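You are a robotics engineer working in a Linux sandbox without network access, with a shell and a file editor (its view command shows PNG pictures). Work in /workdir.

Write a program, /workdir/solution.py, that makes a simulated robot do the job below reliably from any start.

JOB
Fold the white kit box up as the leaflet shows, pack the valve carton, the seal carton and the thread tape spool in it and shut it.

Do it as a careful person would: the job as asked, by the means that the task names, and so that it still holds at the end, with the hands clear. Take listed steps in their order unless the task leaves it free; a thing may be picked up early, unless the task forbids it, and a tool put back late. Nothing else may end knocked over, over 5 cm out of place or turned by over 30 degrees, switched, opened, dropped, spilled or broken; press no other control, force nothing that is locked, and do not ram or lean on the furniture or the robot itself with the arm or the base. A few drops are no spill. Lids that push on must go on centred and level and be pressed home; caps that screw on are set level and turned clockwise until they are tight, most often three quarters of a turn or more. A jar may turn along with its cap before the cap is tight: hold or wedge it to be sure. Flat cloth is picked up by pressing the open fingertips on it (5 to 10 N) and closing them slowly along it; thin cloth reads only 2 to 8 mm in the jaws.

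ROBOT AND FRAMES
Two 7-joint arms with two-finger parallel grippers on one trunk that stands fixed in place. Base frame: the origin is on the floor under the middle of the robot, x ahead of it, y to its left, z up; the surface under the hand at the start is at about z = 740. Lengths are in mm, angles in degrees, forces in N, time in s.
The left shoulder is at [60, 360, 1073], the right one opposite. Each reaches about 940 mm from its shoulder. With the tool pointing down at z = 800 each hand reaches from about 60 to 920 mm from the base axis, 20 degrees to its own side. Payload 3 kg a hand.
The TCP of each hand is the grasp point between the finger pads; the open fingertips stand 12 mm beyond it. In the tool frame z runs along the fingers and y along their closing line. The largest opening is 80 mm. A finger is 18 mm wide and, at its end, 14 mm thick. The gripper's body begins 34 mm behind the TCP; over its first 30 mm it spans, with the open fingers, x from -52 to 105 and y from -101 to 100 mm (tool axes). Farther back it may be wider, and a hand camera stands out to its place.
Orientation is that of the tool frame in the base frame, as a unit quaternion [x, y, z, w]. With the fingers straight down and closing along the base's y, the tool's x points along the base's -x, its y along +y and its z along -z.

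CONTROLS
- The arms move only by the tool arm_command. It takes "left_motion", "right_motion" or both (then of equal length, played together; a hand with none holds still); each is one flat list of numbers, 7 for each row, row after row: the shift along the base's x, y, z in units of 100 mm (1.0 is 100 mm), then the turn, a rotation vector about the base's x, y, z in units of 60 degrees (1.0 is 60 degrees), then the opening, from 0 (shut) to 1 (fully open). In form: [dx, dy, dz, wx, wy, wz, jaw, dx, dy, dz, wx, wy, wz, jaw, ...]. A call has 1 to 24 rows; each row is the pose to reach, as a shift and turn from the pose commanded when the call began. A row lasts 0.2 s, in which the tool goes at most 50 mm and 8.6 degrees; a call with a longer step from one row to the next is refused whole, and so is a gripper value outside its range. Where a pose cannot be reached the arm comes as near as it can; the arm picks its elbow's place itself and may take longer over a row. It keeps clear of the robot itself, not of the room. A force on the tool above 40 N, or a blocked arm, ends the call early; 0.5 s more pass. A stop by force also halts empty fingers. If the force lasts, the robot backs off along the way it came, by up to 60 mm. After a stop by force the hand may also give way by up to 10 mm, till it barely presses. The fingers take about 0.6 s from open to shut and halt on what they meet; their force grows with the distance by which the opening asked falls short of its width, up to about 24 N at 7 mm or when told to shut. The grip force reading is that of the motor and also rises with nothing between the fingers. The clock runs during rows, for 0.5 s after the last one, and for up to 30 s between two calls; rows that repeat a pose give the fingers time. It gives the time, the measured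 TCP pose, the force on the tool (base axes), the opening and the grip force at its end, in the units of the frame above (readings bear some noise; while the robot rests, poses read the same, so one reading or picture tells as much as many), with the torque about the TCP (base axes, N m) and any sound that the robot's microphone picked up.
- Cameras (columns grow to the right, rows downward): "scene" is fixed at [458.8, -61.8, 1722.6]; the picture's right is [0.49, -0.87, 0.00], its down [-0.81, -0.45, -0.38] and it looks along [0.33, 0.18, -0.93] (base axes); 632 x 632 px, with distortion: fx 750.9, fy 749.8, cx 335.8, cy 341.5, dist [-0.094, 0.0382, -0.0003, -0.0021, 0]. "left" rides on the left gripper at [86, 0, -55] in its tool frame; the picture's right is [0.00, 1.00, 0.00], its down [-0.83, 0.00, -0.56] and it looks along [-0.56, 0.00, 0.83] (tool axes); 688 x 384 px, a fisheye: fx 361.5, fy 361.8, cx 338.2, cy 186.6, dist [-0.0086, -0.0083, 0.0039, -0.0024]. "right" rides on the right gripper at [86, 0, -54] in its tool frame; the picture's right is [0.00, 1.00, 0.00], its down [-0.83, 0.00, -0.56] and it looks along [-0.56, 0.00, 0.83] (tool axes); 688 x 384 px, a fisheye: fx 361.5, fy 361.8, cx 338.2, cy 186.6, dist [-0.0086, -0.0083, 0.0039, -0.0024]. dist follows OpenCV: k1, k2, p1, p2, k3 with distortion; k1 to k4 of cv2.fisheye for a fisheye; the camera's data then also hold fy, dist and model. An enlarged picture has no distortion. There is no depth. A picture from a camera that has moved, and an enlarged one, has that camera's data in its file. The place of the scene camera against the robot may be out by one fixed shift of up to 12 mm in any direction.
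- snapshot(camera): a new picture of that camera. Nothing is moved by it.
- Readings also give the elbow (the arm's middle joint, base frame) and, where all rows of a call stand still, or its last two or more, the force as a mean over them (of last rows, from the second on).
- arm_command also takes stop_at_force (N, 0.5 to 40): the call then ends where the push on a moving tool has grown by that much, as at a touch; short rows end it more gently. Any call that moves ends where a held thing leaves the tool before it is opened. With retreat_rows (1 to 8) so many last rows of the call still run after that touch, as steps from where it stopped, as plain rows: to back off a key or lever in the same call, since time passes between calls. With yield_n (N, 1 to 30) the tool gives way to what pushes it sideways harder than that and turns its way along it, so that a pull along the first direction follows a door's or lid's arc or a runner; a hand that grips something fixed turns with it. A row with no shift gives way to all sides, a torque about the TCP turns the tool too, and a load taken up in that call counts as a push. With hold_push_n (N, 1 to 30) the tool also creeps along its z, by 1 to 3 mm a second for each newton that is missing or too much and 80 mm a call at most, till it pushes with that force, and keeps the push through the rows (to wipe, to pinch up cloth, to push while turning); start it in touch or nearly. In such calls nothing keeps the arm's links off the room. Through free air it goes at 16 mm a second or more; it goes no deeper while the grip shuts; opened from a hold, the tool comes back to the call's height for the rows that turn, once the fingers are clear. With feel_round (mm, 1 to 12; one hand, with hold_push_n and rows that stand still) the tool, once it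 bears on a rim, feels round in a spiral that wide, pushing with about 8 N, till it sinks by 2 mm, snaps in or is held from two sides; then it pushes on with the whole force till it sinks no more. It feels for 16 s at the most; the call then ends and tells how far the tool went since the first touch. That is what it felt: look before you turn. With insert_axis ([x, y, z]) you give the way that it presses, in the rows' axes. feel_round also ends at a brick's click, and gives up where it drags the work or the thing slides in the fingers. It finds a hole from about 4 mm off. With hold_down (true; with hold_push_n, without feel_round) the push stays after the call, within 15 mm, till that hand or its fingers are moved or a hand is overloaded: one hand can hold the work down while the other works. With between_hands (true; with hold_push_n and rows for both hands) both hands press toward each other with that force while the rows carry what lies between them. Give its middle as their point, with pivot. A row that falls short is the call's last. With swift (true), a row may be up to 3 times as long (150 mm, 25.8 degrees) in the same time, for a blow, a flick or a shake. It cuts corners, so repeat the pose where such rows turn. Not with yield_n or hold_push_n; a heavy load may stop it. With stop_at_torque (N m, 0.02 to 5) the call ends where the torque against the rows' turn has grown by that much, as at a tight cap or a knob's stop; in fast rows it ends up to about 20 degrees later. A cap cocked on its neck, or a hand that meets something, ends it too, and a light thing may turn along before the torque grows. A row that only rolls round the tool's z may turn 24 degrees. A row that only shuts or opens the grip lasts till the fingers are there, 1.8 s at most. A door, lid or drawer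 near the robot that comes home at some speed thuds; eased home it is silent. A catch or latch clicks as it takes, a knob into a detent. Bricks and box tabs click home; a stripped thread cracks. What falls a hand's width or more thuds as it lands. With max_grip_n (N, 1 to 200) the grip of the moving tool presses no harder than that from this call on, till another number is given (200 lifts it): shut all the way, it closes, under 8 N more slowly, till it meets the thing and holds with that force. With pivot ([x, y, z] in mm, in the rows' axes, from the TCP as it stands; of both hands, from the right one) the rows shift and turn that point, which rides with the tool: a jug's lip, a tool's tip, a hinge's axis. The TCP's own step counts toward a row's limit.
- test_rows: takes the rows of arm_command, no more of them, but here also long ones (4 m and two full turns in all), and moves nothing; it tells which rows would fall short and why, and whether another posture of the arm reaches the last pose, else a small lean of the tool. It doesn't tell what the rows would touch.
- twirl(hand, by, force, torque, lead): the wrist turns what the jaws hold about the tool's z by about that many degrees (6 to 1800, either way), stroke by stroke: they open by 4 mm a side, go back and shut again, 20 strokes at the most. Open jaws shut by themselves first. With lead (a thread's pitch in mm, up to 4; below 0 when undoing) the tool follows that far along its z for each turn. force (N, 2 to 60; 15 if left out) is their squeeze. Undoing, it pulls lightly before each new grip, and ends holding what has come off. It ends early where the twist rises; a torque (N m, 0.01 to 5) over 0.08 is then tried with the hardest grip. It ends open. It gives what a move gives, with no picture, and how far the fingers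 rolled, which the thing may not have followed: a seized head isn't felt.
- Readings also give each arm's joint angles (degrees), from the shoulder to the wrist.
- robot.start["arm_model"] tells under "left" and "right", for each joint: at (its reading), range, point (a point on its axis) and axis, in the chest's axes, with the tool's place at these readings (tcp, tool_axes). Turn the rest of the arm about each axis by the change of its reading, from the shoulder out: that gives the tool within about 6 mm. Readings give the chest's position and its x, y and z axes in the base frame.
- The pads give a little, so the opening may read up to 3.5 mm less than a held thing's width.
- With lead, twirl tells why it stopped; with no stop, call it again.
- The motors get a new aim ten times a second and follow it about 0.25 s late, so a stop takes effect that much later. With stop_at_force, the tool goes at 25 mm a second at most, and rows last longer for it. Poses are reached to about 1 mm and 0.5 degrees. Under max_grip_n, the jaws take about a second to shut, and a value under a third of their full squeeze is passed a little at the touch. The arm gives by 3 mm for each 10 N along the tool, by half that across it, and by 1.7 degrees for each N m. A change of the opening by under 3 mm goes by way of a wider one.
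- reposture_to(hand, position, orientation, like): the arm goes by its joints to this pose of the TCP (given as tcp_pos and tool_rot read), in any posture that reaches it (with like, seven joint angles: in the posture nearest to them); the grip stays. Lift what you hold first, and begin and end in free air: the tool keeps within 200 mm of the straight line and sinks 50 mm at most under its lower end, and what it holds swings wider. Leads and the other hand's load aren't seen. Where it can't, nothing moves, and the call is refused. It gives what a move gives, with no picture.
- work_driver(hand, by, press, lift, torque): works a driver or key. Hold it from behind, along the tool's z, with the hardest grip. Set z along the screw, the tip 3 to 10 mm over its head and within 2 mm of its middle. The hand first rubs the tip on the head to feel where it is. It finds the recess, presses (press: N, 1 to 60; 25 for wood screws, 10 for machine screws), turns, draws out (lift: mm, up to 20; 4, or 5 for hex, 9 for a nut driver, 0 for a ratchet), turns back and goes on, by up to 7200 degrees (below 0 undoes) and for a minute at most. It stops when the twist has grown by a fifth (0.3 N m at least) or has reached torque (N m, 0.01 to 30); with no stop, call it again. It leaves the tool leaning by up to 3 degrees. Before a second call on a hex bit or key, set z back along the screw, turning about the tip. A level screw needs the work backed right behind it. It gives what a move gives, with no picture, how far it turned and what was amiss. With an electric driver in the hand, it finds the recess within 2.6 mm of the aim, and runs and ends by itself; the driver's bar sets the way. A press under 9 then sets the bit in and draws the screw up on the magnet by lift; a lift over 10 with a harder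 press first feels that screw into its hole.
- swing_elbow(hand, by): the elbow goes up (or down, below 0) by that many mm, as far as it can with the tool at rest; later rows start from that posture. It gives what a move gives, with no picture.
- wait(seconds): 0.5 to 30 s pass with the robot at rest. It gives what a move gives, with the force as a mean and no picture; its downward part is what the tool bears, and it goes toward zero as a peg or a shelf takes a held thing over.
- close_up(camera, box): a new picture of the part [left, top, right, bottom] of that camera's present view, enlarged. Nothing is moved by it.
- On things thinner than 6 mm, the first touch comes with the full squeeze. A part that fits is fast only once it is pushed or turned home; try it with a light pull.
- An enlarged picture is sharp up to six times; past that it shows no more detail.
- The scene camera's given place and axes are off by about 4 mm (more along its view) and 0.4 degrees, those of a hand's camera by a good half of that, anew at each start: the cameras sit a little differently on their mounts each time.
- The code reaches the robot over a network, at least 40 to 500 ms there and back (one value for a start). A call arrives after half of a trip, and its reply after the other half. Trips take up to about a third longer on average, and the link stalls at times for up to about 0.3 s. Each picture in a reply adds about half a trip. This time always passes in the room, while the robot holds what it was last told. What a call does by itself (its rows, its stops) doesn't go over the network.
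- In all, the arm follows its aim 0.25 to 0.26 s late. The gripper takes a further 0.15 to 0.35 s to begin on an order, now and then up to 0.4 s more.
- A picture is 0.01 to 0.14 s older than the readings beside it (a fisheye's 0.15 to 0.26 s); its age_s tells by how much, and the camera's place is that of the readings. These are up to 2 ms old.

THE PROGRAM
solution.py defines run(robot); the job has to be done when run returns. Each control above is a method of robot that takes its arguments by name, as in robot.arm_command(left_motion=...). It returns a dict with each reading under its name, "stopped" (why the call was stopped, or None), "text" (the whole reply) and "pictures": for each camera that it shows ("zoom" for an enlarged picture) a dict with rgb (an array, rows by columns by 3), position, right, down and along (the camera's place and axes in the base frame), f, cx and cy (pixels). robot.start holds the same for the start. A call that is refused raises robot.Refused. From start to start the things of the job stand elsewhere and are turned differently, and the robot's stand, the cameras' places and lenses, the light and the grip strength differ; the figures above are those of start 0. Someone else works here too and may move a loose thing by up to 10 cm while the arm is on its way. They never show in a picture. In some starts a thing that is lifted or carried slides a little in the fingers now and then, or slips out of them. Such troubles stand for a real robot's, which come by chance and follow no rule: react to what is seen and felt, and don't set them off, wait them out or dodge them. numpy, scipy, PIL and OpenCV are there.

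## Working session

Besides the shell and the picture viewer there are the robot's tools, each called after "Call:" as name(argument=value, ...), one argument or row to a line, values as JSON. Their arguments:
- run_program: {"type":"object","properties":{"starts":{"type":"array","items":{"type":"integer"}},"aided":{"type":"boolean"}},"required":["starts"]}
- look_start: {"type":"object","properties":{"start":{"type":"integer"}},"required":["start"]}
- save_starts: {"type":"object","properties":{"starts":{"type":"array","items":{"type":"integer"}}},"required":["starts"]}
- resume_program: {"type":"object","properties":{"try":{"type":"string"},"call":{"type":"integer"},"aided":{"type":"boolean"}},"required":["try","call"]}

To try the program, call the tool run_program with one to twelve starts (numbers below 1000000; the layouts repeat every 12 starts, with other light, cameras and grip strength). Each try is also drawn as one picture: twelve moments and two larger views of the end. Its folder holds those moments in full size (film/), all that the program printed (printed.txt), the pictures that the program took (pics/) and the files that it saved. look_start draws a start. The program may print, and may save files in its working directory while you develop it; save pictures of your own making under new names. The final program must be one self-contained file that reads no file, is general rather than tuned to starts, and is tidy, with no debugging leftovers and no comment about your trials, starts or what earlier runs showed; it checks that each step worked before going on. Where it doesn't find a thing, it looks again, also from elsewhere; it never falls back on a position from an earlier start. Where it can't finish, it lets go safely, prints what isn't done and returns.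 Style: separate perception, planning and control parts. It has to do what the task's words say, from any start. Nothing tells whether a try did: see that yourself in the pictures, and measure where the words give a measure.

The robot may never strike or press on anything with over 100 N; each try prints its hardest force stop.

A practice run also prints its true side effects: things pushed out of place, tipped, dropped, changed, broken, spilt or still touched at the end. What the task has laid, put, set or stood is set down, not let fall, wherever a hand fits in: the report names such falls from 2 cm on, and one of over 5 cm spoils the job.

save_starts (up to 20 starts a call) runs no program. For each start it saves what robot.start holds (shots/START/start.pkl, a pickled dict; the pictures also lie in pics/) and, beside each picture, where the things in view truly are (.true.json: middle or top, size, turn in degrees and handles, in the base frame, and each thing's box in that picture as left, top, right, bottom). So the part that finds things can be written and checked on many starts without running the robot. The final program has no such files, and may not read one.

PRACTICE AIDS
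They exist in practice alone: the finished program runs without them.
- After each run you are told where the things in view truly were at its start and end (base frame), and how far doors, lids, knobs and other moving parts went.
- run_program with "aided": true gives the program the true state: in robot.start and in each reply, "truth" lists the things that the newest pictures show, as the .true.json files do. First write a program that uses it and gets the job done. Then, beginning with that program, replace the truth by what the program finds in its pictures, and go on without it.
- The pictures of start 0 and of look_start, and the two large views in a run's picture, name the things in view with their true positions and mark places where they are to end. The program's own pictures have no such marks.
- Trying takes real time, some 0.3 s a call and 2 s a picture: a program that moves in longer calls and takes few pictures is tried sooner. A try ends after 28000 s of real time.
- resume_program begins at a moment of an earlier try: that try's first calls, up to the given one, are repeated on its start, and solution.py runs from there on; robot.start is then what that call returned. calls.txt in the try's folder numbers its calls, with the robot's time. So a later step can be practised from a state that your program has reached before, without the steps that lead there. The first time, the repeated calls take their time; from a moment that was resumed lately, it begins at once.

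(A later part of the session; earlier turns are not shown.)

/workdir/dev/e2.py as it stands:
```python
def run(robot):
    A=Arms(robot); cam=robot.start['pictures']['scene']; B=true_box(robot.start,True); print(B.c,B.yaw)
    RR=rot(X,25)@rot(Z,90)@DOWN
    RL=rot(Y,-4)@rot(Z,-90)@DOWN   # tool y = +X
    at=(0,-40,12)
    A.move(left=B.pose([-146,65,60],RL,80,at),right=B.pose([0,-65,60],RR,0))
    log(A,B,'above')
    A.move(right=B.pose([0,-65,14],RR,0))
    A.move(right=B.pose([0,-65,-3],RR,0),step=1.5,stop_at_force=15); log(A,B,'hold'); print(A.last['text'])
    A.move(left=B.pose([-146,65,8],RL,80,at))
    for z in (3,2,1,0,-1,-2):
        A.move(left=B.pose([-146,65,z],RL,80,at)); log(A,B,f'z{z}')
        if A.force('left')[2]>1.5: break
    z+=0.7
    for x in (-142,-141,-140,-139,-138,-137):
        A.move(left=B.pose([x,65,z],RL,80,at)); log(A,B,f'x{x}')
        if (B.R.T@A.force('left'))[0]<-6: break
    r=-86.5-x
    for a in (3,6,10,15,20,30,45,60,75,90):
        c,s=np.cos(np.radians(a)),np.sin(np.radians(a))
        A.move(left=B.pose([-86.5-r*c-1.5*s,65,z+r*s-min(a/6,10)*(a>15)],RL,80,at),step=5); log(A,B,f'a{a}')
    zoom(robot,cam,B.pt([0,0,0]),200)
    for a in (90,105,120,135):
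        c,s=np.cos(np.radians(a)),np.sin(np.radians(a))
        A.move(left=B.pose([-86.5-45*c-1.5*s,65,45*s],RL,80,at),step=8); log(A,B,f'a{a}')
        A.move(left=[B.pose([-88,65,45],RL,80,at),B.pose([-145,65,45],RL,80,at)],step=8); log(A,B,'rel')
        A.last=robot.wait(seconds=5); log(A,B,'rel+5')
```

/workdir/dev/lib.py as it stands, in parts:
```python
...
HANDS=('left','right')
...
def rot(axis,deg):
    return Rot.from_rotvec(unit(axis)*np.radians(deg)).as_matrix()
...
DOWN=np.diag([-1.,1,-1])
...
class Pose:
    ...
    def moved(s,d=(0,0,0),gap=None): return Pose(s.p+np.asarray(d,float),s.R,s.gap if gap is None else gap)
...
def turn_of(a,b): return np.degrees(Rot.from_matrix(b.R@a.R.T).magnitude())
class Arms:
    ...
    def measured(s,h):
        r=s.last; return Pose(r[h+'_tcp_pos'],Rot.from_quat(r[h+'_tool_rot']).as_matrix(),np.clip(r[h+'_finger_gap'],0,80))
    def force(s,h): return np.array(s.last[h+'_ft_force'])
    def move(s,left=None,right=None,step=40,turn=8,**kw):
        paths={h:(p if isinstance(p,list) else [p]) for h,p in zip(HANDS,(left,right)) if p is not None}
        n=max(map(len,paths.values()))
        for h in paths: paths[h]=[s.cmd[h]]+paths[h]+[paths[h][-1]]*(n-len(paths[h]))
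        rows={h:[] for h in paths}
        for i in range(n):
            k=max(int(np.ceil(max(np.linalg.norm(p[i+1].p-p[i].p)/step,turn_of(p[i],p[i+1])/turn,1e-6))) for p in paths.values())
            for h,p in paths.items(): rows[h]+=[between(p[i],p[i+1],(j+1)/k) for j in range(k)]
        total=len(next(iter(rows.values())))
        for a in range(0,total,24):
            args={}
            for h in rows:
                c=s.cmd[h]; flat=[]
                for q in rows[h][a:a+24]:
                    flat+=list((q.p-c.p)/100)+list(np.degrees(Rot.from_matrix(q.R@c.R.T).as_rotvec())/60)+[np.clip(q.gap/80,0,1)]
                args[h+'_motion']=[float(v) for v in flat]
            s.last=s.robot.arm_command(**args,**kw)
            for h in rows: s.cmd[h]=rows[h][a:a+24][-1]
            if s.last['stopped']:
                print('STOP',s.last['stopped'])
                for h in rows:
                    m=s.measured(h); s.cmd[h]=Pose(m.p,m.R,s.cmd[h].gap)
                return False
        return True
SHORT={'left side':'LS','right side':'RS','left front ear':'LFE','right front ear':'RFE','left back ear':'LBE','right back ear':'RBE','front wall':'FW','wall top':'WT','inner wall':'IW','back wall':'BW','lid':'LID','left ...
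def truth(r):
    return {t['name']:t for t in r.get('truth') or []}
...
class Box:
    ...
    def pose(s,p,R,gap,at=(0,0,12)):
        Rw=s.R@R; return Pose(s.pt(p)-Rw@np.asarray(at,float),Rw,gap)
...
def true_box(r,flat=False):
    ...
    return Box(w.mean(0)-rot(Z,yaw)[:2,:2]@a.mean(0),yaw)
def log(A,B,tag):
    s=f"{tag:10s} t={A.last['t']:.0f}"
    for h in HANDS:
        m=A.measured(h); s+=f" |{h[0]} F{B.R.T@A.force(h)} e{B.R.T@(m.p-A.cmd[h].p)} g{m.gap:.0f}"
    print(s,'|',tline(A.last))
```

Call:
run_program(
  starts=[0],
  aided=true,
)

```text
start 0: the program ran to its end; ended at 70 s after 36 calls; force stops 0; side effects: kit box is still touched; picture: runs/004_start0/film.png
truly, at the start (base frame, mm): white kit box middle [703.0, 132.0, 741.0], turned 4.0 degrees; valve carton middle [878.0, -72.0, 750.0], turned -50.0 degrees; white kit box inside top [703.0, 134.0, 743.0], turned 4.0 degrees; seal carton middle [789.0, -182.0, 750.0], turned -87.0 degrees; thread tape spool middle [663.0, -193.0, 749.0], turned -80.0 degrees; white kit box left back ear middle [582.0, 242.0, 741.0], turned to 0.0 degrees (shut 90.0, open 0.0); white kit box back wall middle [694.0, 250.0, 741.0], turned to 0.0 degrees (shut 90.0, open 0.0); white kit box left lid wing middle [584.0, 359.0, 741.0], turned to 0.0 degrees (shut 90.0, open 0.0); white kit box lid middle [687.0, 363.0, 741.0], turned to -0.0 degrees (shut 90.0, open 0.0); white kit box left side middle [590.0, 124.0, 741.0], turned to -0.0 degrees (shut 90.0, open 0.0); white kit box left front ear middle [598.0, 7.0, 741.0], turned to -0.0 degrees (shut 90.0, open 0.0); white kit box right back ear middle [807.0, 257.0, 741.0], turned to 0.0 degrees (shut 90.0, open 0.0); white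 kit box inner wall middle [715.0, -45.0, 741.0], turned to 0.0 degrees (shut 90.0, open 0.0); white kit box right lid wing middle [789.0, 373.0, 741.0], turned to 0.0 degrees (shut 90.0, open 0.0); white kit box wall top middle [713.0, -16.0, 741.0], turned to 0.0 degrees (shut 90.0, open 0.0); white kit box lid flap middle [679.0, 471.0, 741.0], turned to -0.0 degrees (shut 90.0, open 0.0)
truly, at the end (base frame, mm): white kit box middle [704.0, 132.0, 741.0], turned 4.0 degrees; valve carton middle [878.0, -72.0, 750.0], turned -50.0 degrees; white kit box inside top [704.0, 134.0, 743.0], turned 4.0 degrees; seal carton middle [789.0, -182.0, 750.0], turned -87.0 degrees; thread tape spool middle [663.0, -193.0, 749.0], turned -80.0 degrees; white kit box front wall middle [711.0, 14.0, 741.0], turned to 0.0 degrees (shut 90.0, open 0.0); white kit box left back ear middle [584.0, 242.0, 742.0], turned to 0.0 degrees (shut 90.0, open 0.0); white kit box wall top middle [713.0, -16.0, 742.0], turned to -0.0 degrees (shut 90.0, open 0.0); white kit box left side middle [591.0, 125.0, 741.0], turned to 0.0 degrees (shut 90.0, open 0.0); white kit box inner wall middle [715.0, -45.0, 742.0], turned to -0.0 degrees (shut 90.0, open 0.0); white kit box left front ear middle [598.0, 8.0, 742.0], turned to 0.0 degrees (shut 90.0, open 0.0); white kit box right front ear middle [824.0, 22.0, 742.0], turned to 0.0 degrees (shut 90.0, open 0.0); white kit box back wall middle [696.0, 250.0, 741.0], turned to 0.0 degrees (shut 90.0, open 0.0); white kit box right side middle [817.0, 139.0, 741.0], turned to 0.0 degrees (shut 90.0, open 0.0); white kit box left lid wing middle [587.0, 360.0, 741.0], turned to 0.0 degrees (shut 90.0, open 0.0); white kit box lid middle [689.0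, 363.0, 741.0], turned to -0.0 degrees (shut 90.0, open 0.0)
truly, parts that move: white kit box left back ear turns from 90 (shut) to 0 (open) degrees: 0 at the start, 0 to 0 on the way, 0 at the end; white kit box back wall turns from 90 (shut) to 0 (open) degrees: 0 at the start, 0 to 0 on the way, 0 at the end; white kit box left lid wing turns from 90 (shut) to 0 (open) degrees: 0 at the start, 0 to 0 on the way, 0 at the end; white kit box lid turns from 90 (shut) to 0 (open) degrees: -0 at the start, -0 to -0 on the way, -0 at the end; white kit box left side turns from 90 (shut) to 0 (open) degrees: -0 at the start, -0 to -0 on the way, 0 at the end; white kit box left front ear turns from 90 (shut) to 0 (open) degrees: -0 at the start, -0 to -0 on the way, 0 at the end; white kit box right back ear turns from 90 (shut) to 0 (open) degrees: 0 at the start, 0 to 0 on the way, 0 at the end; white kit box inner wall turns from 90 (shut) to 0 (open) degrees: 0 at the start, 0 to 0 on the way, -0 at the end
 FW=0 WT=-0 IW=-0 BW=0 LID=-0
a90        t=28 |l F[-0.2 -0.2  0.2] e[-0.5 -0.1  0.5] g80 |r F[-0.5  0.1  2. ] e[-0.8 -0.  -0.2] g0 | box [704.0, 132.0, 741.0] yaw 4.0 tilt 0 LS=0 RS=0 LFE=0 RFE=0 LBE=0 RBE=0 FW=0 WT=-0 IW=-0 BW=0 LID=-0
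rel        t=30 |l F[-0.3 -0.1  0.3] e[-0.5 -0.4  0.7] g80 |r F[0.3 0.2 3.3] e[-0.8 -0.  -0.2] g0 | box [704.0, 132.0, 741.0] yaw 4.0 tilt 0 LS=0 RS=0 LFE=0 RFE=0 LBE=0 FW=0 WT=-0 IW=-0 BW=0 LID=-0 LW=0
rel+5      t=36 |l F[-0.  -0.4  0.6] e[-0.4 -0.4  0.6] g80 |r F[-0.  -0.1  4. ] e[-0.8 -0.  -0.2] g0 | box [704.0, 132.0, 741.0] yaw 4.0 tilt 0 LS=0 RS=0 LFE=0 RFE=0 LBE=0 FW=0 WT=-0 IW=-0 BW=0 LID=-0 LW=0
a105       t=38 |l F[-0.7  0.1  0. ] e[ 0.  -0.1  0.6] g80 |r F[-0.8 -0.6  3.2] e[-0.9 -0.  -0.2] g0 | box [704.0, 132.0, 741.0] yaw 4.0 tilt 0 LS=0 RS=0 LFE=0 RFE=0 LBE=0 RBE=0 FW=0 WT=-0 IW=-0 BW=0 LID=-0
rel        t=41 |l F[ 0.   0.  -0.2] e[-0.1 -0.6 -0.5] g80 |r F[0.5 0.1 2.9] e[-0.9 -0.  -0.2] g0 | box [704.0, 132.0, 741.0] yaw 4.0 tilt 0 LS=0 RS=0 LFE=0 RFE=0 LBE=0 FW=0 WT=-0 IW=-0 BW=0 LID=-0 LW=0
rel+5      t=47 |l F[-0.1  0.4  0.3] e[ 0.  -0.5 -0.5] g80 |r F[ 0.1 -0.   1.9] e[-0.9 -0.  -0.2] g0 | box [704.0, 132.0, 741.0] yaw 4.0 tilt 0 LS=0 RS=0 LFE=0 RFE=0 LBE=0 FW=0 WT=-0 IW=-0 BW=0 LID=-0 LW=0
a120       t=49 |l F[-0.2  0.9  0.7] e[-0.4 -0.3 -0.4] g80 |r F[-0.4 -0.4  3.6] e[-0.9 -0.  -0.2] g0 | box [704.0, 132.0, 741.0] yaw 4.0 tilt 0 LS=0 RS=0 LFE=0 RFE=0 LBE=0 RBE=0 FW=0 WT=-0 IW=-0 BW=0 LID=-0
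rel        t=52 |l F[ 0.2  0.2 -0.2] e[-0.3 -1.2  0.2] g80 |r F[-0.8 -0.2  2.4] e[-0.9 -0.  -0.2] g0 | box [704.0, 132.0, 741.0] yaw 4.0 tilt 0 LS=0 RS=0 LFE=0 RFE=0 LBE=0 FW=0 WT=-0 IW=-0 BW=0 LID=-0 LW=0
rel+5      t=58 |l F[ 0.5 -0.   0.9] e[-0.3 -1.   0. ] g80 |r F[ 0.1 -1.   3.7] e[-0.9 -0.  -0.2] g0 | box [704.0, 132.0, 741.0] yaw 4.0 tilt 0 LS=0 RS=0 LFE=0 RFE=0 LBE=0 FW=0 WT=-0 IW=-0 BW=0 LID=-0 LW=0
a135       t=61 |l F[ 0.4 -0.  -0.2] e[-1.  -0.9 -0.3] g80 |r F[-0.6 -0.2  3.1] e[-0.9 -0.  -0.2] g0 | box [704.0, 132.0, 741.0] yaw 4.0 tilt 0 LS=0 RS=0 LFE=0 RFE=0 LBE=0 RBE=0 FW=0 WT=-0 IW=-0 BW=0 LID=-0
rel        t=64 |l F[ 0.  -1.2  0.2] e[-0.1 -0.5  0. ] g80 |r F[ 0.2 -1.   3.8] e[-0.9 -0.  -0.2] g0 | box [704.0, 132.0, 741.0] yaw 4.0 tilt 0 LS=0 RS=0 LFE=0 RFE=0 LBE=0 FW=0 WT=-0 IW=-0 BW=0 LID=-0 LW=0
rel+5      t=70 |l F[-0.  -0.7  0. ] e[ 0.  -0.4 -0.2] g80 |r F[ 0.6 -0.4  3.4] e[-0.9 -0.  -0.2] g0 | box [704.0, 132.0, 741.0] yaw 4.0 tilt 0 LS=0 RS=0 LFE=0 RFE=0 LBE=0 FW=0 WT=-0 IW=-0 BW=0 LID=-0 LW=0
```

```bash
cd /workdir; cut -c1-150 runs/004_start0/printed.txt | head -48
```

```text
[702.6 132.1 740. ] 3.950261771035407
above      t=3 |l F[-0.4 -1.  -0.6] e[ 0.  -0.6 -0.2] g80 |r F[0.3 0.1 0.4] e[-0.8  0.5 -0.1] g0 | box [703.0, 132.0, 741.0] yaw 4.0 tilt 0 LS=-0 RS=-
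STOP stopped in row 12 (right hand): the force on the tool changed by as much as was asked; the commanded pose now lies on the row's line, as far alon
hold       t=8 |l F[-0.4 -0.4  0.5] e[-0.3 -0.5  0.1] g80 |r F[ 0.2 -0.1  0.1] e[0. 0. 0.] g0 | box [703.0, 132.0, 741.0] yaw 4.0 tilt 0 LS=0 RS=0 LFE
t: 7.7
left_tcp_pos: [591.2, 189.1, 814.9]
left_tool_rot: [0.682, 0.731, 0.025, 0.023]
left_ft_force: [-0.4, -0.4, 0.5]
left_ft_torque: [0.0, 0.02, -0.02]
left_finger_gap: 80.1
left_grasp_force: 0.0
left_joint angles: [5.9, 26.2, 10.9, 127.3, -15.5, 24.0, -56.4]
left_elbow: [270.6, 325.5, 1321.1]
right_tcp_pos: [708.5, 62.8, 758.0]
right_tool_rot: [0.714, -0.666, -0.157, -0.147]
right_ft_force: [0.2, -0.1, 0.1]
right_ft_torque: [0.04, -0.01, 0.0]
right_finger_gap: 0.0
right_grasp_force: 18.7
right_joint angles: [12.4, 65.5, 24.9, 72.3, 1.8, 36.3, -73.7]
right_elbow: [365.4, -259.0, 1136.3]
right joints allow a turn about the tool's z of: [210.0, -160.0]
chest position: [0.0, 0.1, 1073.1]
chest axes: [[1.0, 0.0, 0.0], [0.0, 1.0, 0.0], [0.0, 0.0, 1.0]]
stopped in row 12 (right hand): the force on the tool changed by as much as was asked; the commanded pose now lies on the row's line, as far along as 
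z3         t=10 |l F[-0.2  0.4 -0.4] e[-0.8 -0.8 -0.4] g80 |r F[ 0.2 -0.5  3.8] e[-0.9  0.3 -0.2] g0 | box [703.0, 132.0, 741.0] yaw 4.0 tilt 0 LS=0 R
z2         t=10 |l F[-0.9 -0.  -0.2] e[ 0.1 -0.2 -0.5] g80 |r F[0.1 1.2 2.3] e[-0.9  0.3 -0.2] g0 | box [703.0, 132.0, 741.0] yaw 4.0 tilt 0 LS=0 RS=0
z1         t=11 |l F[-0.3 -1.   2.1] e[ 0.1 -0.2  0.2] g80 |r F[-0.8 -0.1  3.1] e[-0.9  0.3 -0.2] g0 | box [703.0, 132.0, 741.0] yaw 4.0 tilt 0 LS=0 R
x-142      t=12 |l F[ 0.1 -0.1 -0.5] e[-0.9  0.1 -0.5] g80 |r F[0.1 1.8 2.4] e[-0.9  0.3 -0.2] g0 | box [703.0, 132.0, 741.0] yaw 4.0 tilt 0 LS=0 RS=0
x-141      t=13 |l F[ 0.3  0.2 -0.1] e[-0.8 -0.6 -0.5] g80 |r F[0.1 0.7 2.6] e[-0.9  0.3 -0.2] g0 | box [703.0, 132.0, 741.0] yaw 4.0 tilt 0 LS=0 RS=0
x-140      t=14 |l F[ 0.1 -0.8 -0.3] e[-0.3 -1.1 -0.3] g80 |r F[0.7 1.1 2.9] e[-0.9  0.3 -0.2] g0 | box [703.0, 132.0, 741.0] yaw 4.0 tilt 0 LS=0 RS=0
x-139      t=15 |l F[ 0.9 -0.1  0.4] e[-0.3 -0.4 -0.4] g80 |r F[-0.6  0.7  2.6] e[-0.9  0.3 -0.2] g0 | box [703.0, 132.0, 741.0] yaw 4.0 tilt 0 LS=0 R
x-138      t=16 |l F[-0.8  0.5  0.3] e[-0.3 -0.9 -0.4] g80 |r F[0.8 0.6 2.8] e[-0.7  0.  -0.2] g0 | box [703.0, 132.0, 741.0] yaw 4.0 tilt 0 LS=0 RS=0
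x-137      t=16 |l F[-2.1  0.  -0.3] e[-0.6 -0.4 -0.4] g80 |r F[ 1.2 -0.5  2.1] e[-0.6 -0.1 -0.2] g0 | box [704.0, 132.0, 741.0] yaw 4.0 tilt 0 LS=0 R
a3         t=17 |l F[-0.5  0.  -0.4] e[-0.7 -0.5 -0.1] g80 |r F[1.2 0.2 2.4] e[-0.6 -0.1 -0.2] g0 | box [704.0, 132.0, 741.0] yaw 4.0 tilt 0 LS=0 RS=0
a6         t=18 |l F[-0.3 -0.1 -0.5] e[-1.  -0.6  0.2] g80 |r F[0.8 0.6 3. ] e[-0.6 -0.1 -0.2] g0 | box [704.0, 132.0, 741.0] yaw 4.0 tilt 0 LS=0 RS=0
a10        t=19 |l F[ 0.1 -0.6 -0.2] e[-0.3 -0.4  0.3] g80 |r F[ 1.7 -1.   3.3] e[-0.6 -0.1 -0.2] g0 | box [704.0, 132.0, 741.0] yaw 4.0 tilt 0 LS=0 R
a15        t=20 |l F[0.3 0.5 0. ] e[-0.4  0.2  0.1] g80 |r F[0.9 0.2 2.8] e[-0.7 -0.1 -0.2] g0 | box [704.0, 132.0, 741.0] yaw 4.0 tilt 0 LS=0 RS=0 LF
a20        t=21 |l F[ 0.5 -0.6  0.3] e[ 0.  -0.6  0.4] g80 |r F[0.3 0.5 3.2] e[-0.7 -0.1 -0.2] g0 | box [704.0, 132.0, 741.0] yaw 4.0 tilt 0 LS=0 RS=0
a30        t=22 |l F[-0.3 -0.6  0.2] e[-0.  -0.  -0.5] g80 |r F[-0.1  0.4  3.7] e[-0.7 -0.1 -0.2] g0 | box [704.0, 132.0, 741.0] yaw 4.0 tilt 0 LS=0 R
a45        t=23 |l F[-0.6  0.1  0. ] e[-0.4 -0.4  0.1] g80 |r F[0.8 0.2 4.3] e[-0.7 -0.1 -0.2] g0 | box [704.0, 132.0, 741.0] yaw 4.0 tilt 0 LS=0 RS=0
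a60        t=24 |l F[ 0.9 -0.1  0.4] e[-0.6 -0.8  0.4] g80 |r F[ 0.5 -1.1  3.1] e[-0.8 -0.  -0.2] g0 | box [704.0, 132.0, 741.0] yaw 4.0 tilt 0 LS=0 R
a75        t=25 |l F[-0.2  0.5 -0.4] e[-0.6  0.1  0.2] g80 |r F[-0.7 -0.8  3.8] e[-0.8 -0.  -0.2] g0 | box [704.0, 132.0, 741.0] yaw 4.0 tilt 0 LS=0 R
a90        t=27 |l F[ 0.1 -0.1  0.4] e[-0.4 -0.1  0.2] g80 |r F[ 0.9 -0.9  3.2] e[-0.8 -0.  -0.2] g0 | box [704.0, 132.0, 741.0] yaw 4.0 tilt 0 LS=0 R
a90        t=28 |l F[-0.2 -0.2  0.2] e[-0.5 -0.1  0.5] g80 |r F[-0.5  0.1  2. ] e[-0.8 -0.  -0.2] g0 | box [704.0, 132.0, 741.0] yaw 4.0 tilt 0 LS=0 R
rel        t=30 |l F[-0.3 -0.1  0.3] e[-0.5 -0.4  0.7] g80 |r F[0.3 0.2 3.3] e[-0.8 -0.  -0.2] g0 | box [704.0, 132.0, 741.0] yaw 4.0 tilt 0 LS=0 RS=0
rel+5      t=36 |l F[-0.  -0.4  0.6] e[-0.4 -0.4  0.6] g80 |r F[-0.  -0.1  4. ] e[-0.8 -0.  -0.2] g0 | box [704.0, 132.0, 741.0] yaw 4.0 tilt 0 LS=0 R
a105       t=38 |l F[-0.7  0.1  0. ] e[ 0.  -0.1  0.6] g80 |r F[-0.8 -0.6  3.2] e[-0.9 -0.  -0.2] g0 | box [704.0, 132.0, 741.0] yaw 4.0 tilt 0 LS=0 R
```

```bash
cd /workdir && grep -m1 STOP runs/004_start0/printed.txt; python3 - <<'E'
s=open('dev/lib.py').read()
s=s[:s.index('def log(')]
s=s.replace("print('STOP',s.last['stopped'])","out('STOP',s.last['stopped'][:150])")
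s+='''
def out(*a):
    with open('log.txt','a') as f: print(*a,file=f)
PREV={}
def changes(r):
    T=truth(r); s=''
    b=T.get('white kit box')
    if b:
        v=(tuple(b['centre']),b['yaw'],b['tilt'])
        if PREV.get('box')!=v: s+='box %d,%d,%d yaw %d tilt %d '%(*v[0],v[1],v[2]); PREV['box']=v
    for k,n in SHORT.items():
        t=T.get('white kit box '+k)
        if t and abs(PREV.get(n,0)-t['now'])>=1: s+=f"{n}={t['now']:.0f} "; PREV[n]=t['now']
    return s
def fv(v): return ','.join('%.1f'%x for x in v)
def log(A,B,tag):
    s=f"{tag:8s} t{A.last['t']:.0f}"
    for h in HANDS:
        m=A.measured(h); F=B.R.T@A.force(h); e=B.R.T@(m.p-A.cmd[h].p)
        s+=f" |{h[0]}"
        if np.linalg.norm(F)>1.3: s+=f" F{fv(F)}"
        if np.linalg.norm(e)>1.5: s+=f" e{fv(e)}"
        if turn_of(m,A.cmd[h])>1.5: s+=f" rot{turn_of(m,A.cmd[h]):.0f}"
        if abs(m.gap-A.cmd[h].gap)>0.7: s+=f" g{m.gap:.1f}"
    out(s,'|',changes(A.last))
def press(A,h,f,d=-Z):
    for _ in range(8):
        now=-A.force(h)@d
        if abs(now-f)<2: break
        A.move(**{h:A.cmd[h].moved(d*np.clip((f-now)*0.25,-4,4))})
'''
open('dev/lib.py','w').write(s)
s=open('dev/e2.py').read()
s=s.replace("A.move(right=B.pose([0,-65,14],RR,0))","A.move(right=B.pose([0,-65,8],RR,0))")
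s=s.replace("A.move(right=B.pose([0,-65,-3],RR,0),step=1.5,stop_at_force=15); log(A,B,'hold'); print(A.last['text'])","press(A,'right',20); log(A,B,'hold')")
s=s.replace("z+=0.7","z+=0.2").replace("(-142,-141,-140,-139,-138,-137)","(-141,-140,-139,-138,-137,-136,-135)")
open('dev/e2.py','w').write(s)
E
cat dev/lib.py dev/e2.py > solution.py; cat > L <<'E'
#!/bin/bash
d=$(ls -d /workdir/runs/* | tail -1); echo $d $(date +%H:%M); cat $(find $d -name log.txt)
E
chmod +x L
```

```text
STOP stopped in row 12 (right hand): the force on the tool changed by as much as was asked; the commanded pose now lies on the row's line, as far along as the tool got
```

Call:
run_program(
  starts=[0],
  aided=true,
)

```text
start 0: the program ran to its end; ended at 74 s after 43 calls; force stops 0; side effects: kit box is still touched; picture: runs/005_start0/film.png
truly, at the start (base frame, mm): white kit box middle [703.0, 132.0, 741.0], turned 4.0 degrees; valve carton middle [878.0, -72.0, 750.0], turned -50.0 degrees; white kit box inside top [703.0, 134.0, 743.0], turned 4.0 degrees; seal carton middle [789.0, -182.0, 750.0], turned -87.0 degrees; thread tape spool middle [663.0, -193.0, 749.0], turned -80.0 degrees; white kit box left back ear middle [582.0, 242.0, 741.0], turned to 0.0 degrees (shut 90.0, open 0.0); white kit box back wall middle [694.0, 250.0, 741.0], turned to 0.0 degrees (shut 90.0, open 0.0); white kit box left lid wing middle [584.0, 359.0, 741.0], turned to 0.0 degrees (shut 90.0, open 0.0); white kit box lid middle [687.0, 363.0, 741.0], turned to -0.0 degrees (shut 90.0, open 0.0); white kit box left side middle [590.0, 124.0, 741.0], turned to -0.0 degrees (shut 90.0, open 0.0); white kit box left front ear middle [598.0, 7.0, 741.0],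 turned to -0.0 degrees (shut 90.0, open 0.0); white kit box right back ear middle [807.0, 257.0, 741.0], turned to 0.0 degrees (shut 90.0, open 0.0); white kit box inner wall middle [715.0, -45.0, 741.0], turned to 0.0 degrees (shut 90.0, open 0.0); white kit box right lid wing middle [789.0, 373.0, 741.0], turned to 0.0 degrees (shut 90.0, open 0.0); white kit box wall top middle [713.0, -16.0, 741.0], turned to 0.0 degrees (shut 90.0, open 0.0); white kit box lid flap middle [679.0, 471.0, 741.0], turned to -0.0 degrees (shut 90.0, open 0.0)
truly, at the end (base frame, mm): white kit box middle [705.0, 133.0, 741.0], turned 4.0 degrees; valve carton middle [878.0, -72.0, 750.0], turned -50.0 degrees; white kit box inside top [705.0, 135.0, 743.0], turned 4.0 degrees; seal carton middle [789.0, -182.0, 750.0], turned -87.0 degrees; thread tape spool middle [663.0, -193.0, 749.0], turned -80.0 degrees; white kit box front wall middle [713.0, 15.0, 742.0], turned to 0.0 degrees (shut 90.0, open 0.0); white kit box left back ear middle [585.0, 243.0, 742.0], turned to 0.0 degrees (shut 90.0, open 0.0); white kit box wall top middle [715.0, -15.0, 742.0], turned to -0.0 degrees (shut 90.0, open 0.0); white kit box left side middle [592.0, 126.0, 742.0], turned to 1.3 degrees (shut 90.0, open 0.0); white kit box inner wall middle [717.0, -44.0, 742.0], turned to -0.0 degrees (shut 90.0, open 0.0); white kit box right front ear middle [826.0, 23.0, 742.0], turned to 0.0 degrees (shut 90.0, open 0.0); white kit box left front ear middle [600.0, 9.0, 742.0], turned to 0.0 degrees (shut 90.0, open 0.0); white kit box right side middle [818.0, 141.0, 741.0], turned to 0.0 degrees (shut 90.0, open 0.0); white kit box back wall middle [698.0, 251.0, 741.0], turned to 0.0 degrees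 (shut 90.0, open 0.0); white kit box left lid wing middle [587.0, 361.0, 742.0], turned to 0.0 degrees (shut 90.0, open 0.0); white kit box lid middle [690.0, 364.0, 741.0], turned to -0.0 degrees (shut 90.0, open 0.0)
truly, parts that move: white kit box left back ear turns from 90 (shut) to 0 (open) degrees: 0 at the start, 0 to 0 on the way, 0 at the end; white kit box back wall turns from 90 (shut) to 0 (open) degrees: 0 at the start, 0 to 0 on the way, 0 at the end; white kit box left lid wing turns from 90 (shut) to 0 (open) degrees: 0 at the start, 0 to 0 on the way, 0 at the end; white kit box lid turns from 90 (shut) to 0 (open) degrees: -0 at the start, -0 to -0 on the way, -0 at the end; white kit box left side turns from 90 (shut) to 0 (open) degrees: -0 at the start, -0 to 1.3 on the way, 1.3 at the end; white kit box left front ear turns from 90 (shut) to 0 (open) degrees: -0 at the start, -0 to -0 on the way, 0 at the end; white kit box right back ear turns from 90 (shut) to 0 (open) degrees: 0 at the start, 0 to 0 on the way, 0 at the end; white kit box inner wall turns from 90 (shut) to 0 (open) degrees: 0 at the start, 0 to 0 on the way, -0 at the end
[702.6 132.1 740. ] 3.950261771035407
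```

```bash
/workdir/L
```

```text
/workdir/runs/005_start0 12:58
above    t3 |l F-1.0,-0.9,-0.2 e-0.8,-1.1,0.7 |r | box 703,132,741 yaw 4 tilt 0 
hold     t9 |l |r F-6.8,-4.1,19.0 e1.3,0.2,11.5 | 
z3       t11 |l |r F-7.2,-3.0,19.0 e1.5,0.2,11.5 | 
z2       t12 |l |r F-5.8,-3.7,18.3 e1.5,0.3,11.5 | 
z1       t13 |l |r F-6.6,-3.3,18.7 e1.5,0.3,11.5 | 
z0       t14 |l F1.6,-0.6,1.9 e0.1,-0.4,1.4 |r F-6.6,-3.7,18.9 e1.6,0.3,11.5 | box 703,133,741 yaw 4 tilt 0 
x-141    t15 |l F-3.2,-0.3,2.1 e-1.8,-0.5,0.7 |r F-6.3,-3.3,17.7 e1.6,0.3,11.5 | 
x-140    t16 |l F-1.3,0.8,1.5 e-1.1,-0.3,0.9 |r F-5.9,-3.1,18.2 e1.6,0.3,11.5 | 
x-139    t17 |l F-1.6,-0.1,2.4 |r F-5.5,-4.1,18.9 e1.6,0.4,11.5 | box 704,133,741 yaw 4 tilt 0 
x-138    t17 |l F-0.7,-0.2,2.5 |r F-6.4,-2.6,17.5 e1.7,0.4,11.5 | 
x-137    t18 |l F-3.7,-0.5,2.7 e-1.3,-0.1,1.0 |r F-4.9,-3.3,17.8 e1.7,0.4,11.5 | 
x-136    t19 |l F-5.0,0.2,3.6 e-1.9,-0.1,0.8 |r F-5.3,-3.4,18.0 e1.8,0.2,11.6 | 
x-135    t20 |l F-5.1,0.1,3.7 e-2.1,-0.0,0.6 |r F-4.4,-2.3,17.4 e2.2,0.3,11.6 | 
a3       t21 |l F-2.8,0.9,-0.3 e-1.4,0.6,-0.5 |r F-2.5,-2.0,16.1 e2.5,0.4,11.8 | box 705,133,741 yaw 4 tilt 0 LS=1 
a6       t22 |l |r F-3.5,-1.9,18.0 e2.6,0.4,11.8 | 
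a10      t23 |l |r F-2.7,-1.4,17.2 e2.6,0.4,11.8 | 
a15      t23 |l |r F-2.9,-2.6,17.3 e2.6,0.4,11.8 | 
a20      t24 |l |r F-3.9,-1.4,17.0 e2.6,0.4,11.8 | 
a30      t25 |l |r F-2.0,-2.3,17.3 e2.6,0.4,11.8 | 
a45      t27 |l |r F-2.6,-1.3,17.7 e2.6,0.4,11.8 | 
a60      t28 |l |r F-2.8,-1.6,17.2 e2.6,0.4,11.8 | 
a75      t29 |l |r F-3.1,-3.3,16.9 e2.6,0.4,11.8 | 
a90      t30 |l F0.1,0.3,-1.5 |r F-2.2,-2.2,16.6 e2.7,0.4,11.8 | 
a90      t31 |l |r F-2.7,-1.6,16.3 e2.7,0.5,11.8 | 
rel      t34 |l |r F-1.0,-2.5,16.2 e2.7,0.5,11.8 | 
rel+5    t40 |l |r F-2.3,-2.2,17.6 e2.7,0.5,11.8 | 
a105     t42 |l |r F-1.4,-1.6,16.9 e2.8,0.5,11.8 | 
rel      t45 |l |r F-1.3,-2.1,16.2 e2.8,0.5,11.8 | 
rel+5    t50 |l F0.9,-1.0,0.0 |r F-1.6,-1.4,16.6 e2.8,0.6,11.8 | 
a120     t53 |l F-0.4,0.7,1.5 |r F-1.9,-0.5,17.4 e2.8,0.6,11.8 | 
rel      t56 |l |r F-0.3,-1.2,15.8 e2.9,0.6,11.8 | 
rel+5    t62 |l |r F-1.2,-1.7,17.3 e2.9,0.6,11.8 | 
a135     t64 |l |r F-2.0,-0.7,16.9 e2.9,0.6,11.8 | 
rel      t68 |l |r F-1.2,-0.8,16.1 e2.9,0.6,11.8 | 
rel+5    t74 |l |r F-1.7,-0.6,17.1 e2.9,0.6,11.8 | 
```

```bash
cd /workdir && cat > dev/e2.py <<'E'
def run(robot):
    A=Arms(robot); cam=robot.start['pictures']['scene']; B=true_box(robot.start,True)
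    RR=rot(X,25)@rot(Z,90)@DOWN
    RL=rot(Y,-3)@rot(Z,-90)@DOWN   # tool y = +X
    at=(0,-40,12)
    A.move(left=B.pose([-146,65,60],RL,80,at),right=B.pose([0,-65,60],RR,0))
    A.move(right=B.pose([0,-65,8],RR,0))
    press(A,'right',25); log(A,B,'hold')
    A.move(left=B.pose([-146,65,8],RL,80,at))
    z=0.8
    A.move(left=B.pose([-146,65,z],RL,80,at))
    for x in (-138,-135,-133,-131,-129,-127):
        A.move(left=B.pose([x,65,z],RL,80,at)); log(A,B,f'x{x}')
        if (B.R.T@A.force('left'))[0]<-12: break
    r=53; x0=x+r
    for a in (1.5,3,6,10,15,20,30,45,60,75):
        c,s=np.cos(np.radians(a)),np.sin(np.radians(a))
        k=np.clip((a-20)/40,0,1)
        A.move(left=B.pose([x0*(1-k)-84*k-r*c-1.5*s,65,z+r*s-8*k],RL,80,at),step=5); log(A,B,f'a{a}')
    B=true_box(A.last)
    for a in (75,90,105,120,135):
        c,s=np.cos(np.radians(a)),np.sin(np.radians(a))
        A.move(left=[B.pose([-110,65,45],RL,80,at),B.pose([-86.5-45*c-1.5*s,65,45*s],RL,80,at)],step=8); log(A,B,f'a{a}')
        A.last=robot.wait(seconds=2); log(A,B,'+2'); out(A.force('left'))
        A.move(left=[B.pose([-100,65,45],RL,80,at),B.pose([-145,65,45],RL,80,at)],step=8); log(A,B,'rel')
        A.last=robot.wait(seconds=5); log(A,B,'rel+5'); out(A.force('left'))
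E
cat dev/lib.py dev/e2.py > solution.py
```

```text
(no output)
```

Call:
run_program(
  starts=[0],
  aided=true,
)

```text
start 0: the program ran to its end; ended at 93 s after 46 calls; force stops 0; side effects: kit box is still touched; picture: runs/006_start0/film.png
truly, at the start (base frame, mm): white kit box middle [703.0, 132.0, 741.0], turned 4.0 degrees; valve carton middle [878.0, -72.0, 750.0], turned -50.0 degrees; white kit box inside top [703.0, 134.0, 743.0], turned 4.0 degrees; seal carton middle [789.0, -182.0, 750.0], turned -87.0 degrees; thread tape spool middle [663.0, -193.0, 749.0], turned -80.0 degrees; white kit box left back ear middle [582.0, 242.0, 741.0], turned to 0.0 degrees (shut 90.0, open 0.0); white kit box back wall middle [694.0, 250.0, 741.0], turned to 0.0 degrees (shut 90.0, open 0.0); white kit box left lid wing middle [584.0, 359.0, 741.0], turned to 0.0 degrees (shut 90.0, open 0.0); white kit box lid middle [687.0, 363.0, 741.0], turned to -0.0 degrees (shut 90.0, open 0.0); white kit box left side middle [590.0, 124.0, 741.0], turned to -0.0 degrees (shut 90.0, open 0.0); white kit box left front ear middle [598.0, 7.0, 741.0], turned to -0.0 degrees (shut 90.0, open 0.0); white kit box right back ear middle [807.0, 257.0, 741.0], turned to 0.0 degrees (shut 90.0, open 0.0); white kit box inner wall middle [715.0, -45.0, 741.0], turned to 0.0 degrees (shut 90.0, open 0.0); white kit box right lid wing middle [789.0, 373.0, 741.0], turned to 0.0 degrees (shut 90.0, open 0.0); white kit box wall top middle [713.0, -16.0, 741.0], turned to 0.0 degrees (shut 90.0, open 0.0); white kit box lid flap middle [679.0, 471.0, 741.0], turned to -0.0 degrees (shut 90.0, open 0.0)
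truly, at the end (base frame, mm): white kit box middle [710.0, 133.0, 741.0], turned 2.0 degrees; valve carton middle [878.0, -72.0, 750.0], turned -50.0 degrees; white kit box inside top [710.0, 135.0, 743.0], turned 2.0 degrees; seal carton middle [789.0, -182.0, 750.0], turned -87.0 degrees; thread tape spool middle [663.0, -193.0, 749.0], turned -80.0 degrees; white kit box front wall middle [714.0, 15.0, 742.0], turned to 0.1 degrees (shut 90.0, open 0.0); white kit box left back ear middle [593.0, 247.0, 742.0], turned to 0.0 degrees (shut 90.0, open 0.0); white kit box wall top middle [715.0, -15.0, 742.0], turned to -0.0 degrees (shut 90.0, open 0.0); white kit box left side middle [597.0, 129.0, 742.0], turned to 1.0 degrees (shut 90.0, open 0.0); white kit box inner wall middle [716.0, -45.0, 742.0], turned to -0.0 degrees (shut 90.0, open 0.0); white kit box left front ear middle [601.0, 12.0, 742.0], turned to 0.0 degrees (shut 90.0, open 0.0); white kit box right front ear middle [827.0, 19.0, 742.0], turned to 0.0 degrees (shut 90.0, open 0.0); white kit box back wall middle [706.0, 251.0, 741.0], turned to 0.0 degrees (shut 90.0, open 0.0); white kit box right side middle [823.0, 136.0, 742.0], turned to 0.0 degrees (shut 90.0, open 0.0); white kit box left lid wing middle [600.0, 364.0, 742.0], turned to 0.0 degrees (shut 90.0, open 0.0); white kit box lid middle [703.0, 364.0, 742.0], turned to -0.0 degrees (shut 90.0, open 0.0)
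truly, parts that move: white kit box left back ear turns from 90 (shut) to 0 (open) degrees: 0 at the start, 0 to 0 on the way, 0 at the end; white kit box back wall turns from 90 (shut) to 0 (open) degrees: 0 at the start, 0 to 0 on the way, 0 at the end; white kit box left lid wing turns from 90 (shut) to 0 (open) degrees: 0 at the start, 0 to 0 on the way, 0 at the end; white kit box lid turns from 90 (shut) to 0 (open) degrees: -0 at the start, -0 to -0 on the way, -0 at the end; white kit box left side turns from 90 (shut) to 0 (open) degrees: -0 at the start, -0 to 1.4 on the way, 1 at the end; white kit box left front ear turns from 90 (shut) to 0 (open) degrees: -0 at the start, -0 to -0 on the way, 0 at the end; white kit box right back ear turns from 90 (shut) to 0 (open) degrees: 0 at the start, 0 to 0 on the way, 0 at the end; white kit box inner wall turns from 90 (shut) to 0 (open) degrees: 0 at the start, 0 to 0 on the way, -0 at the end
```

```bash
/workdir/L
```

```text
/workdir/runs/006_start0 13:00
hold     t10 |l |r F-9.3,-5.3,23.4 e1.0,-0.2,13.8 | box 703,132,741 yaw 4 tilt 0 
x-138    t13 |l |r F-8.9,-4.1,24.0 e1.2,-0.1,13.8 | box 704,133,741 yaw 4 tilt 0 
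x-135    t14 |l F-3.5,-0.3,0.3 e-1.6,-0.1,-0.1 |r F-5.5,-4.1,22.6 e2.2,0.2,13.6 | box 705,133,741 yaw 4 tilt 0 
x-133    t14 |l F-5.3,0.6,0.9 e-2.1,-0.2,-0.1 |r F-3.2,-3.0,21.8 e2.9,0.2,13.7 | box 706,133,741 yaw 4 tilt 0 
x-131    t15 |l F-7.9,3.1,0.5 e-3.2,-0.2,0.0 |r F-1.2,-2.3,20.2 e3.3,0.1,13.8 | box 707,133,741 yaw 3 tilt 0 
x-129    t16 |l F-8.9,4.0,3.2 e-3.3,0.3,-0.3 |r F0.2,-0.7,21.3 e4.1,0.1,13.8 | box 708,133,741 yaw 3 tilt 0 
x-127    t17 |l F-9.1,4.0,1.6 e-3.2,0.9,-0.3 |r F1.7,-1.7,20.0 e4.8,-0.6,13.7 | box 709,133,741 yaw 2 tilt 0 
a1.5     t18 |l F-7.8,4.1,0.4 e-2.4,1.3,-0.7 |r F2.2,-1.5,20.0 e5.0,-0.7,13.8 | box 710,133,741 yaw 2 tilt 0 
a3       t19 |l F-7.5,4.1,0.2 e-2.6,1.2,-1.5 |r F3.1,-1.4,21.2 e5.0,-0.7,13.8 | LS=1 
a6       t20 |l |r F3.2,-0.5,20.3 e5.1,-0.7,13.8 | box 711,133,741 yaw 2 tilt 0 
a10      t21 |l |r F2.5,-1.7,20.6 e5.1,-0.7,13.8 | 
a15      t21 |l |r F3.0,-2.3,20.5 e5.1,-0.7,13.7 | 
a20      t22 |l |r F3.0,-2.4,20.2 e5.1,-0.7,13.8 | 
a30      t23 |l |r F3.4,-1.3,20.0 e5.1,-0.7,13.7 | box 710,133,741 yaw 2 tilt 0 
a45      t24 |l F0.1,-0.5,-1.4 |r F3.2,-1.5,20.6 e5.1,-0.7,13.7 | 
a60      t25 |l |r F2.8,-1.8,19.6 e5.1,-0.7,13.8 | 
a75      t27 |l |r F2.2,-2.0,20.8 e5.1,-0.7,13.7 | 
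a75      t28 |l |r F2.5,-1.8,20.3 e5.1,-0.5,13.8 | 
+2       t31 |l F-1.4,-0.5,0.4 |r F2.7,-3.0,20.8 e5.1,-0.5,13.7 | 
[-1.4 -0.5  0.4]
rel      t33 |l |r F1.4,-1.8,19.9 e5.1,-0.4,13.7 | 
rel+5    t38 |l |r F2.1,-0.6,21.2 e5.1,-0.4,13.7 | 
[ 0.1 -0.5 -0.2]
a90      t41 |l |r F1.1,-1.4,21.3 e5.0,-0.4,13.7 | 
+2       t43 |l |r F1.8,-1.4,20.0 e5.0,-0.4,13.7 | 
[-0.1  0.6  0.2]
rel      t46 |l |r F3.0,-0.8,19.6 e5.0,-0.4,13.7 | 
rel+5    t51 |l |r F1.0,-1.5,20.0 e5.0,-0.4,13.7 | 
[0.2 0.8 0.5]
a105     t54 |l |r F1.8,-0.1,20.2 e4.9,-0.3,13.7 | 
+2       t56 |l |r F2.4,-2.0,20.5 e4.9,-0.3,13.7 | 
[-0.1 -0.5  0.1]
rel      t59 |l |r F2.6,-1.8,20.4 e4.9,-0.3,13.7 | 
rel+5    t65 |l |r F2.1,-2.0,20.2 e4.9,-0.3,13.7 | 
[-0.7 -0.4  0.6]
a120     t68 |l |r F3.2,-1.1,21.0 e4.9,-0.3,13.7 | 
+2       t70 |l |r F2.0,-1.5,20.6 e4.9,-0.3,13.7 | 
[ 0.  -0.1 -0.4]
rel      t73 |l |r F1.5,-0.5,19.9 e4.8,-0.3,13.7 | 
rel+5    t79 |l |r F2.5,-0.7,20.1 e4.8,-0.3,13.7 | 
[-0.1  0.3  0.4]
a135     t82 |l |r F0.9,-1.8,21.8 e4.8,-0.2,13.7 | 
+2       t84 |l |r F1.0,-1.3,20.1 e4.8,-0.2,13.7 | 
[-0.3  0.7  0.1]
rel      t87 |l |r F1.8,-0.7,18.9 e4.8,-0.2,13.7 | 
rel+5    t93 |l |r F0.3,-2.0,20.4 e4.7,-0.2,13.7 | 
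[ 0.1 -0.2  0. ]
```

```bash
cd /workdir && cat > dev/e3.py <<'E'
def run(robot):
    A=Arms(robot); B=Box((0,0),0)
    R0=rot(Z,90)@DOWN   # tool y=-X, tool x=-Y
    def probe(tag,R,at,p):
        A.move(right=B.pose([*p,25],R,80,at)); A.move(right=B.pose([*p,2],R,80,at))
        s=''
        for z in (0,-1.5,-3,-4.5,-6,-9):
            A.move(right=[B.pose([*p,z],R,80,at)]*3); m=A.measured('right')
            s+=' (%.1f %.1fN)'%((m.p+m.R@at)[2]-740,A.force('right')[2])
        out(tag,s); A.move(right=B.pose([*p,25],R,80,at))
    for a in (0,5,10,20,30,40): probe(f'inner {a}',rot(Y,-a)@R0,np.array([0,-40,12.]),(545,-110))
    for a in (5,10,20,30,40): probe(f'outer {a}',rot(Y,a)@R0,np.array([0,-54,12.]),(560,-110))
    for a in (5,10,20,30,45): probe(f'side {a}',rot(X,-a)@R0,np.array([-9,-47,12.]),(555,-110))
E
cat dev/lib.py dev/e3.py > solution.py
```

```text
(no output)
```

Call:
run_program(
  starts=[0],
)

```text
start 0: the program ran to its end; ended at 169 s after 144 calls; force stops 0; side effects: none; picture: runs/007_start0/film.png
truly, at the start (base frame, mm): white kit box middle [703.0, 132.0, 741.0], turned 4.0 degrees; valve carton middle [878.0, -72.0, 750.0], turned -50.0 degrees; white kit box inside top [703.0, 134.0, 743.0], turned 4.0 degrees; seal carton middle [789.0, -182.0, 750.0], turned -87.0 degrees; thread tape spool middle [663.0, -193.0, 749.0], turned -80.0 degrees; white kit box left back ear middle [582.0, 242.0, 741.0], turned to 0.0 degrees (shut 90.0, open 0.0); white kit box back wall middle [694.0, 250.0, 741.0], turned to 0.0 degrees (shut 90.0, open 0.0); white kit box left lid wing middle [584.0, 359.0, 741.0], turned to 0.0 degrees (shut 90.0, open 0.0); white kit box lid middle [687.0, 363.0, 741.0],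 turned to -0.0 degrees (shut 90.0, open 0.0); white kit box left side middle [590.0, 124.0, 741.0], turned to -0.0 degrees (shut 90.0, open 0.0); white kit box left front ear middle [598.0, 7.0, 741.0], turned to -0.0 degrees (shut 90.0, open 0.0); white kit box right back ear middle [807.0, 257.0, 741.0], turned to 0.0 degrees (shut 90.0, open 0.0); white kit box inner wall middle [715.0, -45.0, 741.0], turned to 0.0 degrees (shut 90.0, open 0.0); white kit box right lid wing middle [789.0, 373.0, 741.0], turned to 0.0 degrees (shut 90.0, open 0.0); white kit box wall top middle [713.0, -16.0, 741.0], turned to 0.0 degrees (shut 90.0, open 0.0); white kit box lid flap middle [679.0, 471.0, 741.0], turned to -0.0 degrees (shut 90.0, open 0.0)
truly, at the end (base frame, mm): white kit box middle [703.0, 132.0, 741.0], turned 4.0 degrees; valve carton middle [878.0, -72.0, 750.0], turned -50.0 degrees; white kit box inside top [703.0, 134.0, 743.0], turned 4.0 degrees; seal carton middle [789.0, -182.0, 750.0], turned -87.0 degrees; thread tape spool middle [663.0, -193.0, 749.0], turned -80.0 degrees; white kit box left front ear middle [598.0, 7.0, 741.0], turned to -0.0 degrees (shut 90.0, open 0.0); white kit box inner wall middle [715.0, -45.0, 741.0], turned to 0.0 degrees (shut 90.0, open 0.0); white kit box wall top middle [713.0, -16.0, 741.0], turned to 0.0 degrees (shut 90.0, open 0.0); white kit box front wall middle [711.0, 14.0, 741.0], turned to -0.0 degrees (shut 90.0, open 0.0); white kit box left side middle [590.0, 124.0, 741.0], turned to -0.0 degrees (shut 90.0, open 0.0); white kit box left back ear middle [582.0, 242.0, 741.0], turned to 0.0 degrees (shut 90.0, open 0.0); white kit box back wall middle [694.0, 250.0, 741.0], turned to 0.0 degrees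 (shut 90.0, open 0.0); white kit box right front ear middle [823.0, 23.0, 741.0], turned to -0.0 degrees (shut 90.0, open 0.0); white kit box left lid wing middle [584.0, 359.0, 741.0], turned to 0.0 degrees (shut 90.0, open 0.0); white kit box lid middle [687.0, 363.0, 741.0], turned to -0.0 degrees (shut 90.0, open 0.0); white kit box right back ear middle [807.0, 257.0, 741.0], turned to 0.0 degrees (shut 90.0, open 0.0)
truly, parts that move: white kit box left back ear turns from 90 (shut) to 0 (open) degrees: 0 at the start, 0 to 0 on the way, 0 at the end; white kit box back wall turns from 90 (shut) to 0 (open) degrees: 0 at the start, 0 to 0 on the way, 0 at the end; white kit box left lid wing turns from 90 (shut) to 0 (open) degrees: 0 at the start, 0 to 0 on the way, 0 at the end; white kit box lid turns from 90 (shut) to 0 (open) degrees: -0 at the start, -0 to -0 on the way, -0 at the end; white kit box left side turns from 90 (shut) to 0 (open) degrees: -0 at the start, -0 to -0 on the way, -0 at the end; white kit box left front ear turns from 90 (shut) to 0 (open) degrees: -0 at the start, -0 to -0 on the way, -0 at the end; white kit box right back ear turns from 90 (shut) to 0 (open) degrees: 0 at the start, 0 to 0 on the way, 0 at the end; white kit box inner wall turns from 90 (shut) to 0 (open) degrees: 0 at the start, 0 to 0 on the way, 0 at the end
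```

```bash
/workdir/L
```

```text
/workdir/runs/007_start0 13:01
inner 0  (0.7 0.5N) (0.4 1.8N) (0.5 7.1N) (0.4 9.6N) (0.4 10.2N) (0.1 18.4N)
inner 5  (0.3 -0.5N) (0.2 2.8N) (0.4 7.1N) (0.5 8.6N) (0.4 11.2N) (0.2 17.0N)
inner 10  (0.5 1.1N) (0.4 2.0N) (0.4 7.0N) (0.3 9.8N) (0.3 11.0N) (0.3 16.8N)
inner 20  (0.3 1.6N) (0.3 4.4N) (0.3 6.5N) (0.4 9.0N) (0.1 13.1N) (0.1 17.0N)
inner 30  (0.3 -1.4N) (0.3 2.0N) (0.2 7.0N) (0.2 10.5N) (0.1 14.0N) (0.2 19.5N)
inner 40  (0.1 0.3N) (0.0 2.9N) (-0.0 4.9N) (0.0 9.5N) (0.3 12.3N) (0.3 18.8N)
outer 5  (0.4 -0.6N) (0.3 2.4N) (0.4 7.6N) (0.2 8.4N) (0.3 12.3N) (-0.0 18.9N)
outer 10  (0.5 -0.5N) (0.2 4.6N) (0.4 7.1N) (0.3 9.3N) (0.4 12.0N) (0.1 17.7N)
outer 20  (0.3 0.1N) (0.4 2.8N) (0.2 8.0N) (0.1 10.3N) (0.1 12.6N) (-0.1 19.8N)
outer 30  (0.4 1.2N) (0.3 2.5N) (-0.0 7.7N) (-0.3 10.7N) (-0.5 14.1N) (-0.5 22.7N)
outer 40  (0.3 0.9N) (0.2 4.6N) (0.1 8.6N) (-0.1 11.5N) (-0.3 14.2N) (-0.8 21.6N)
side 5  (0.3 -0.1N) (0.3 5.8N) (0.3 7.9N) (0.3 9.3N) (0.4 14.2N) (0.5 19.1N)
side 10  (0.4 -0.1N) (0.4 3.3N) (0.3 6.6N) (0.3 9.8N) (0.3 14.4N) (0.3 21.5N)
side 20  (0.4 0.6N) (0.4 4.3N) (0.5 6.1N) (0.4 9.6N) (0.3 14.8N) (0.3 19.6N)
side 30  (0.2 0.8N) (0.2 5.0N) (0.2 7.4N) (0.5 10.9N) (0.4 13.6N) (0.4 21.5N)
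side 45  (0.1 0.4N) (0.2 5.3N) (0.1 8.9N) (0.5 11.2N) (0.4 14.7N) (0.4 22.8N)
```

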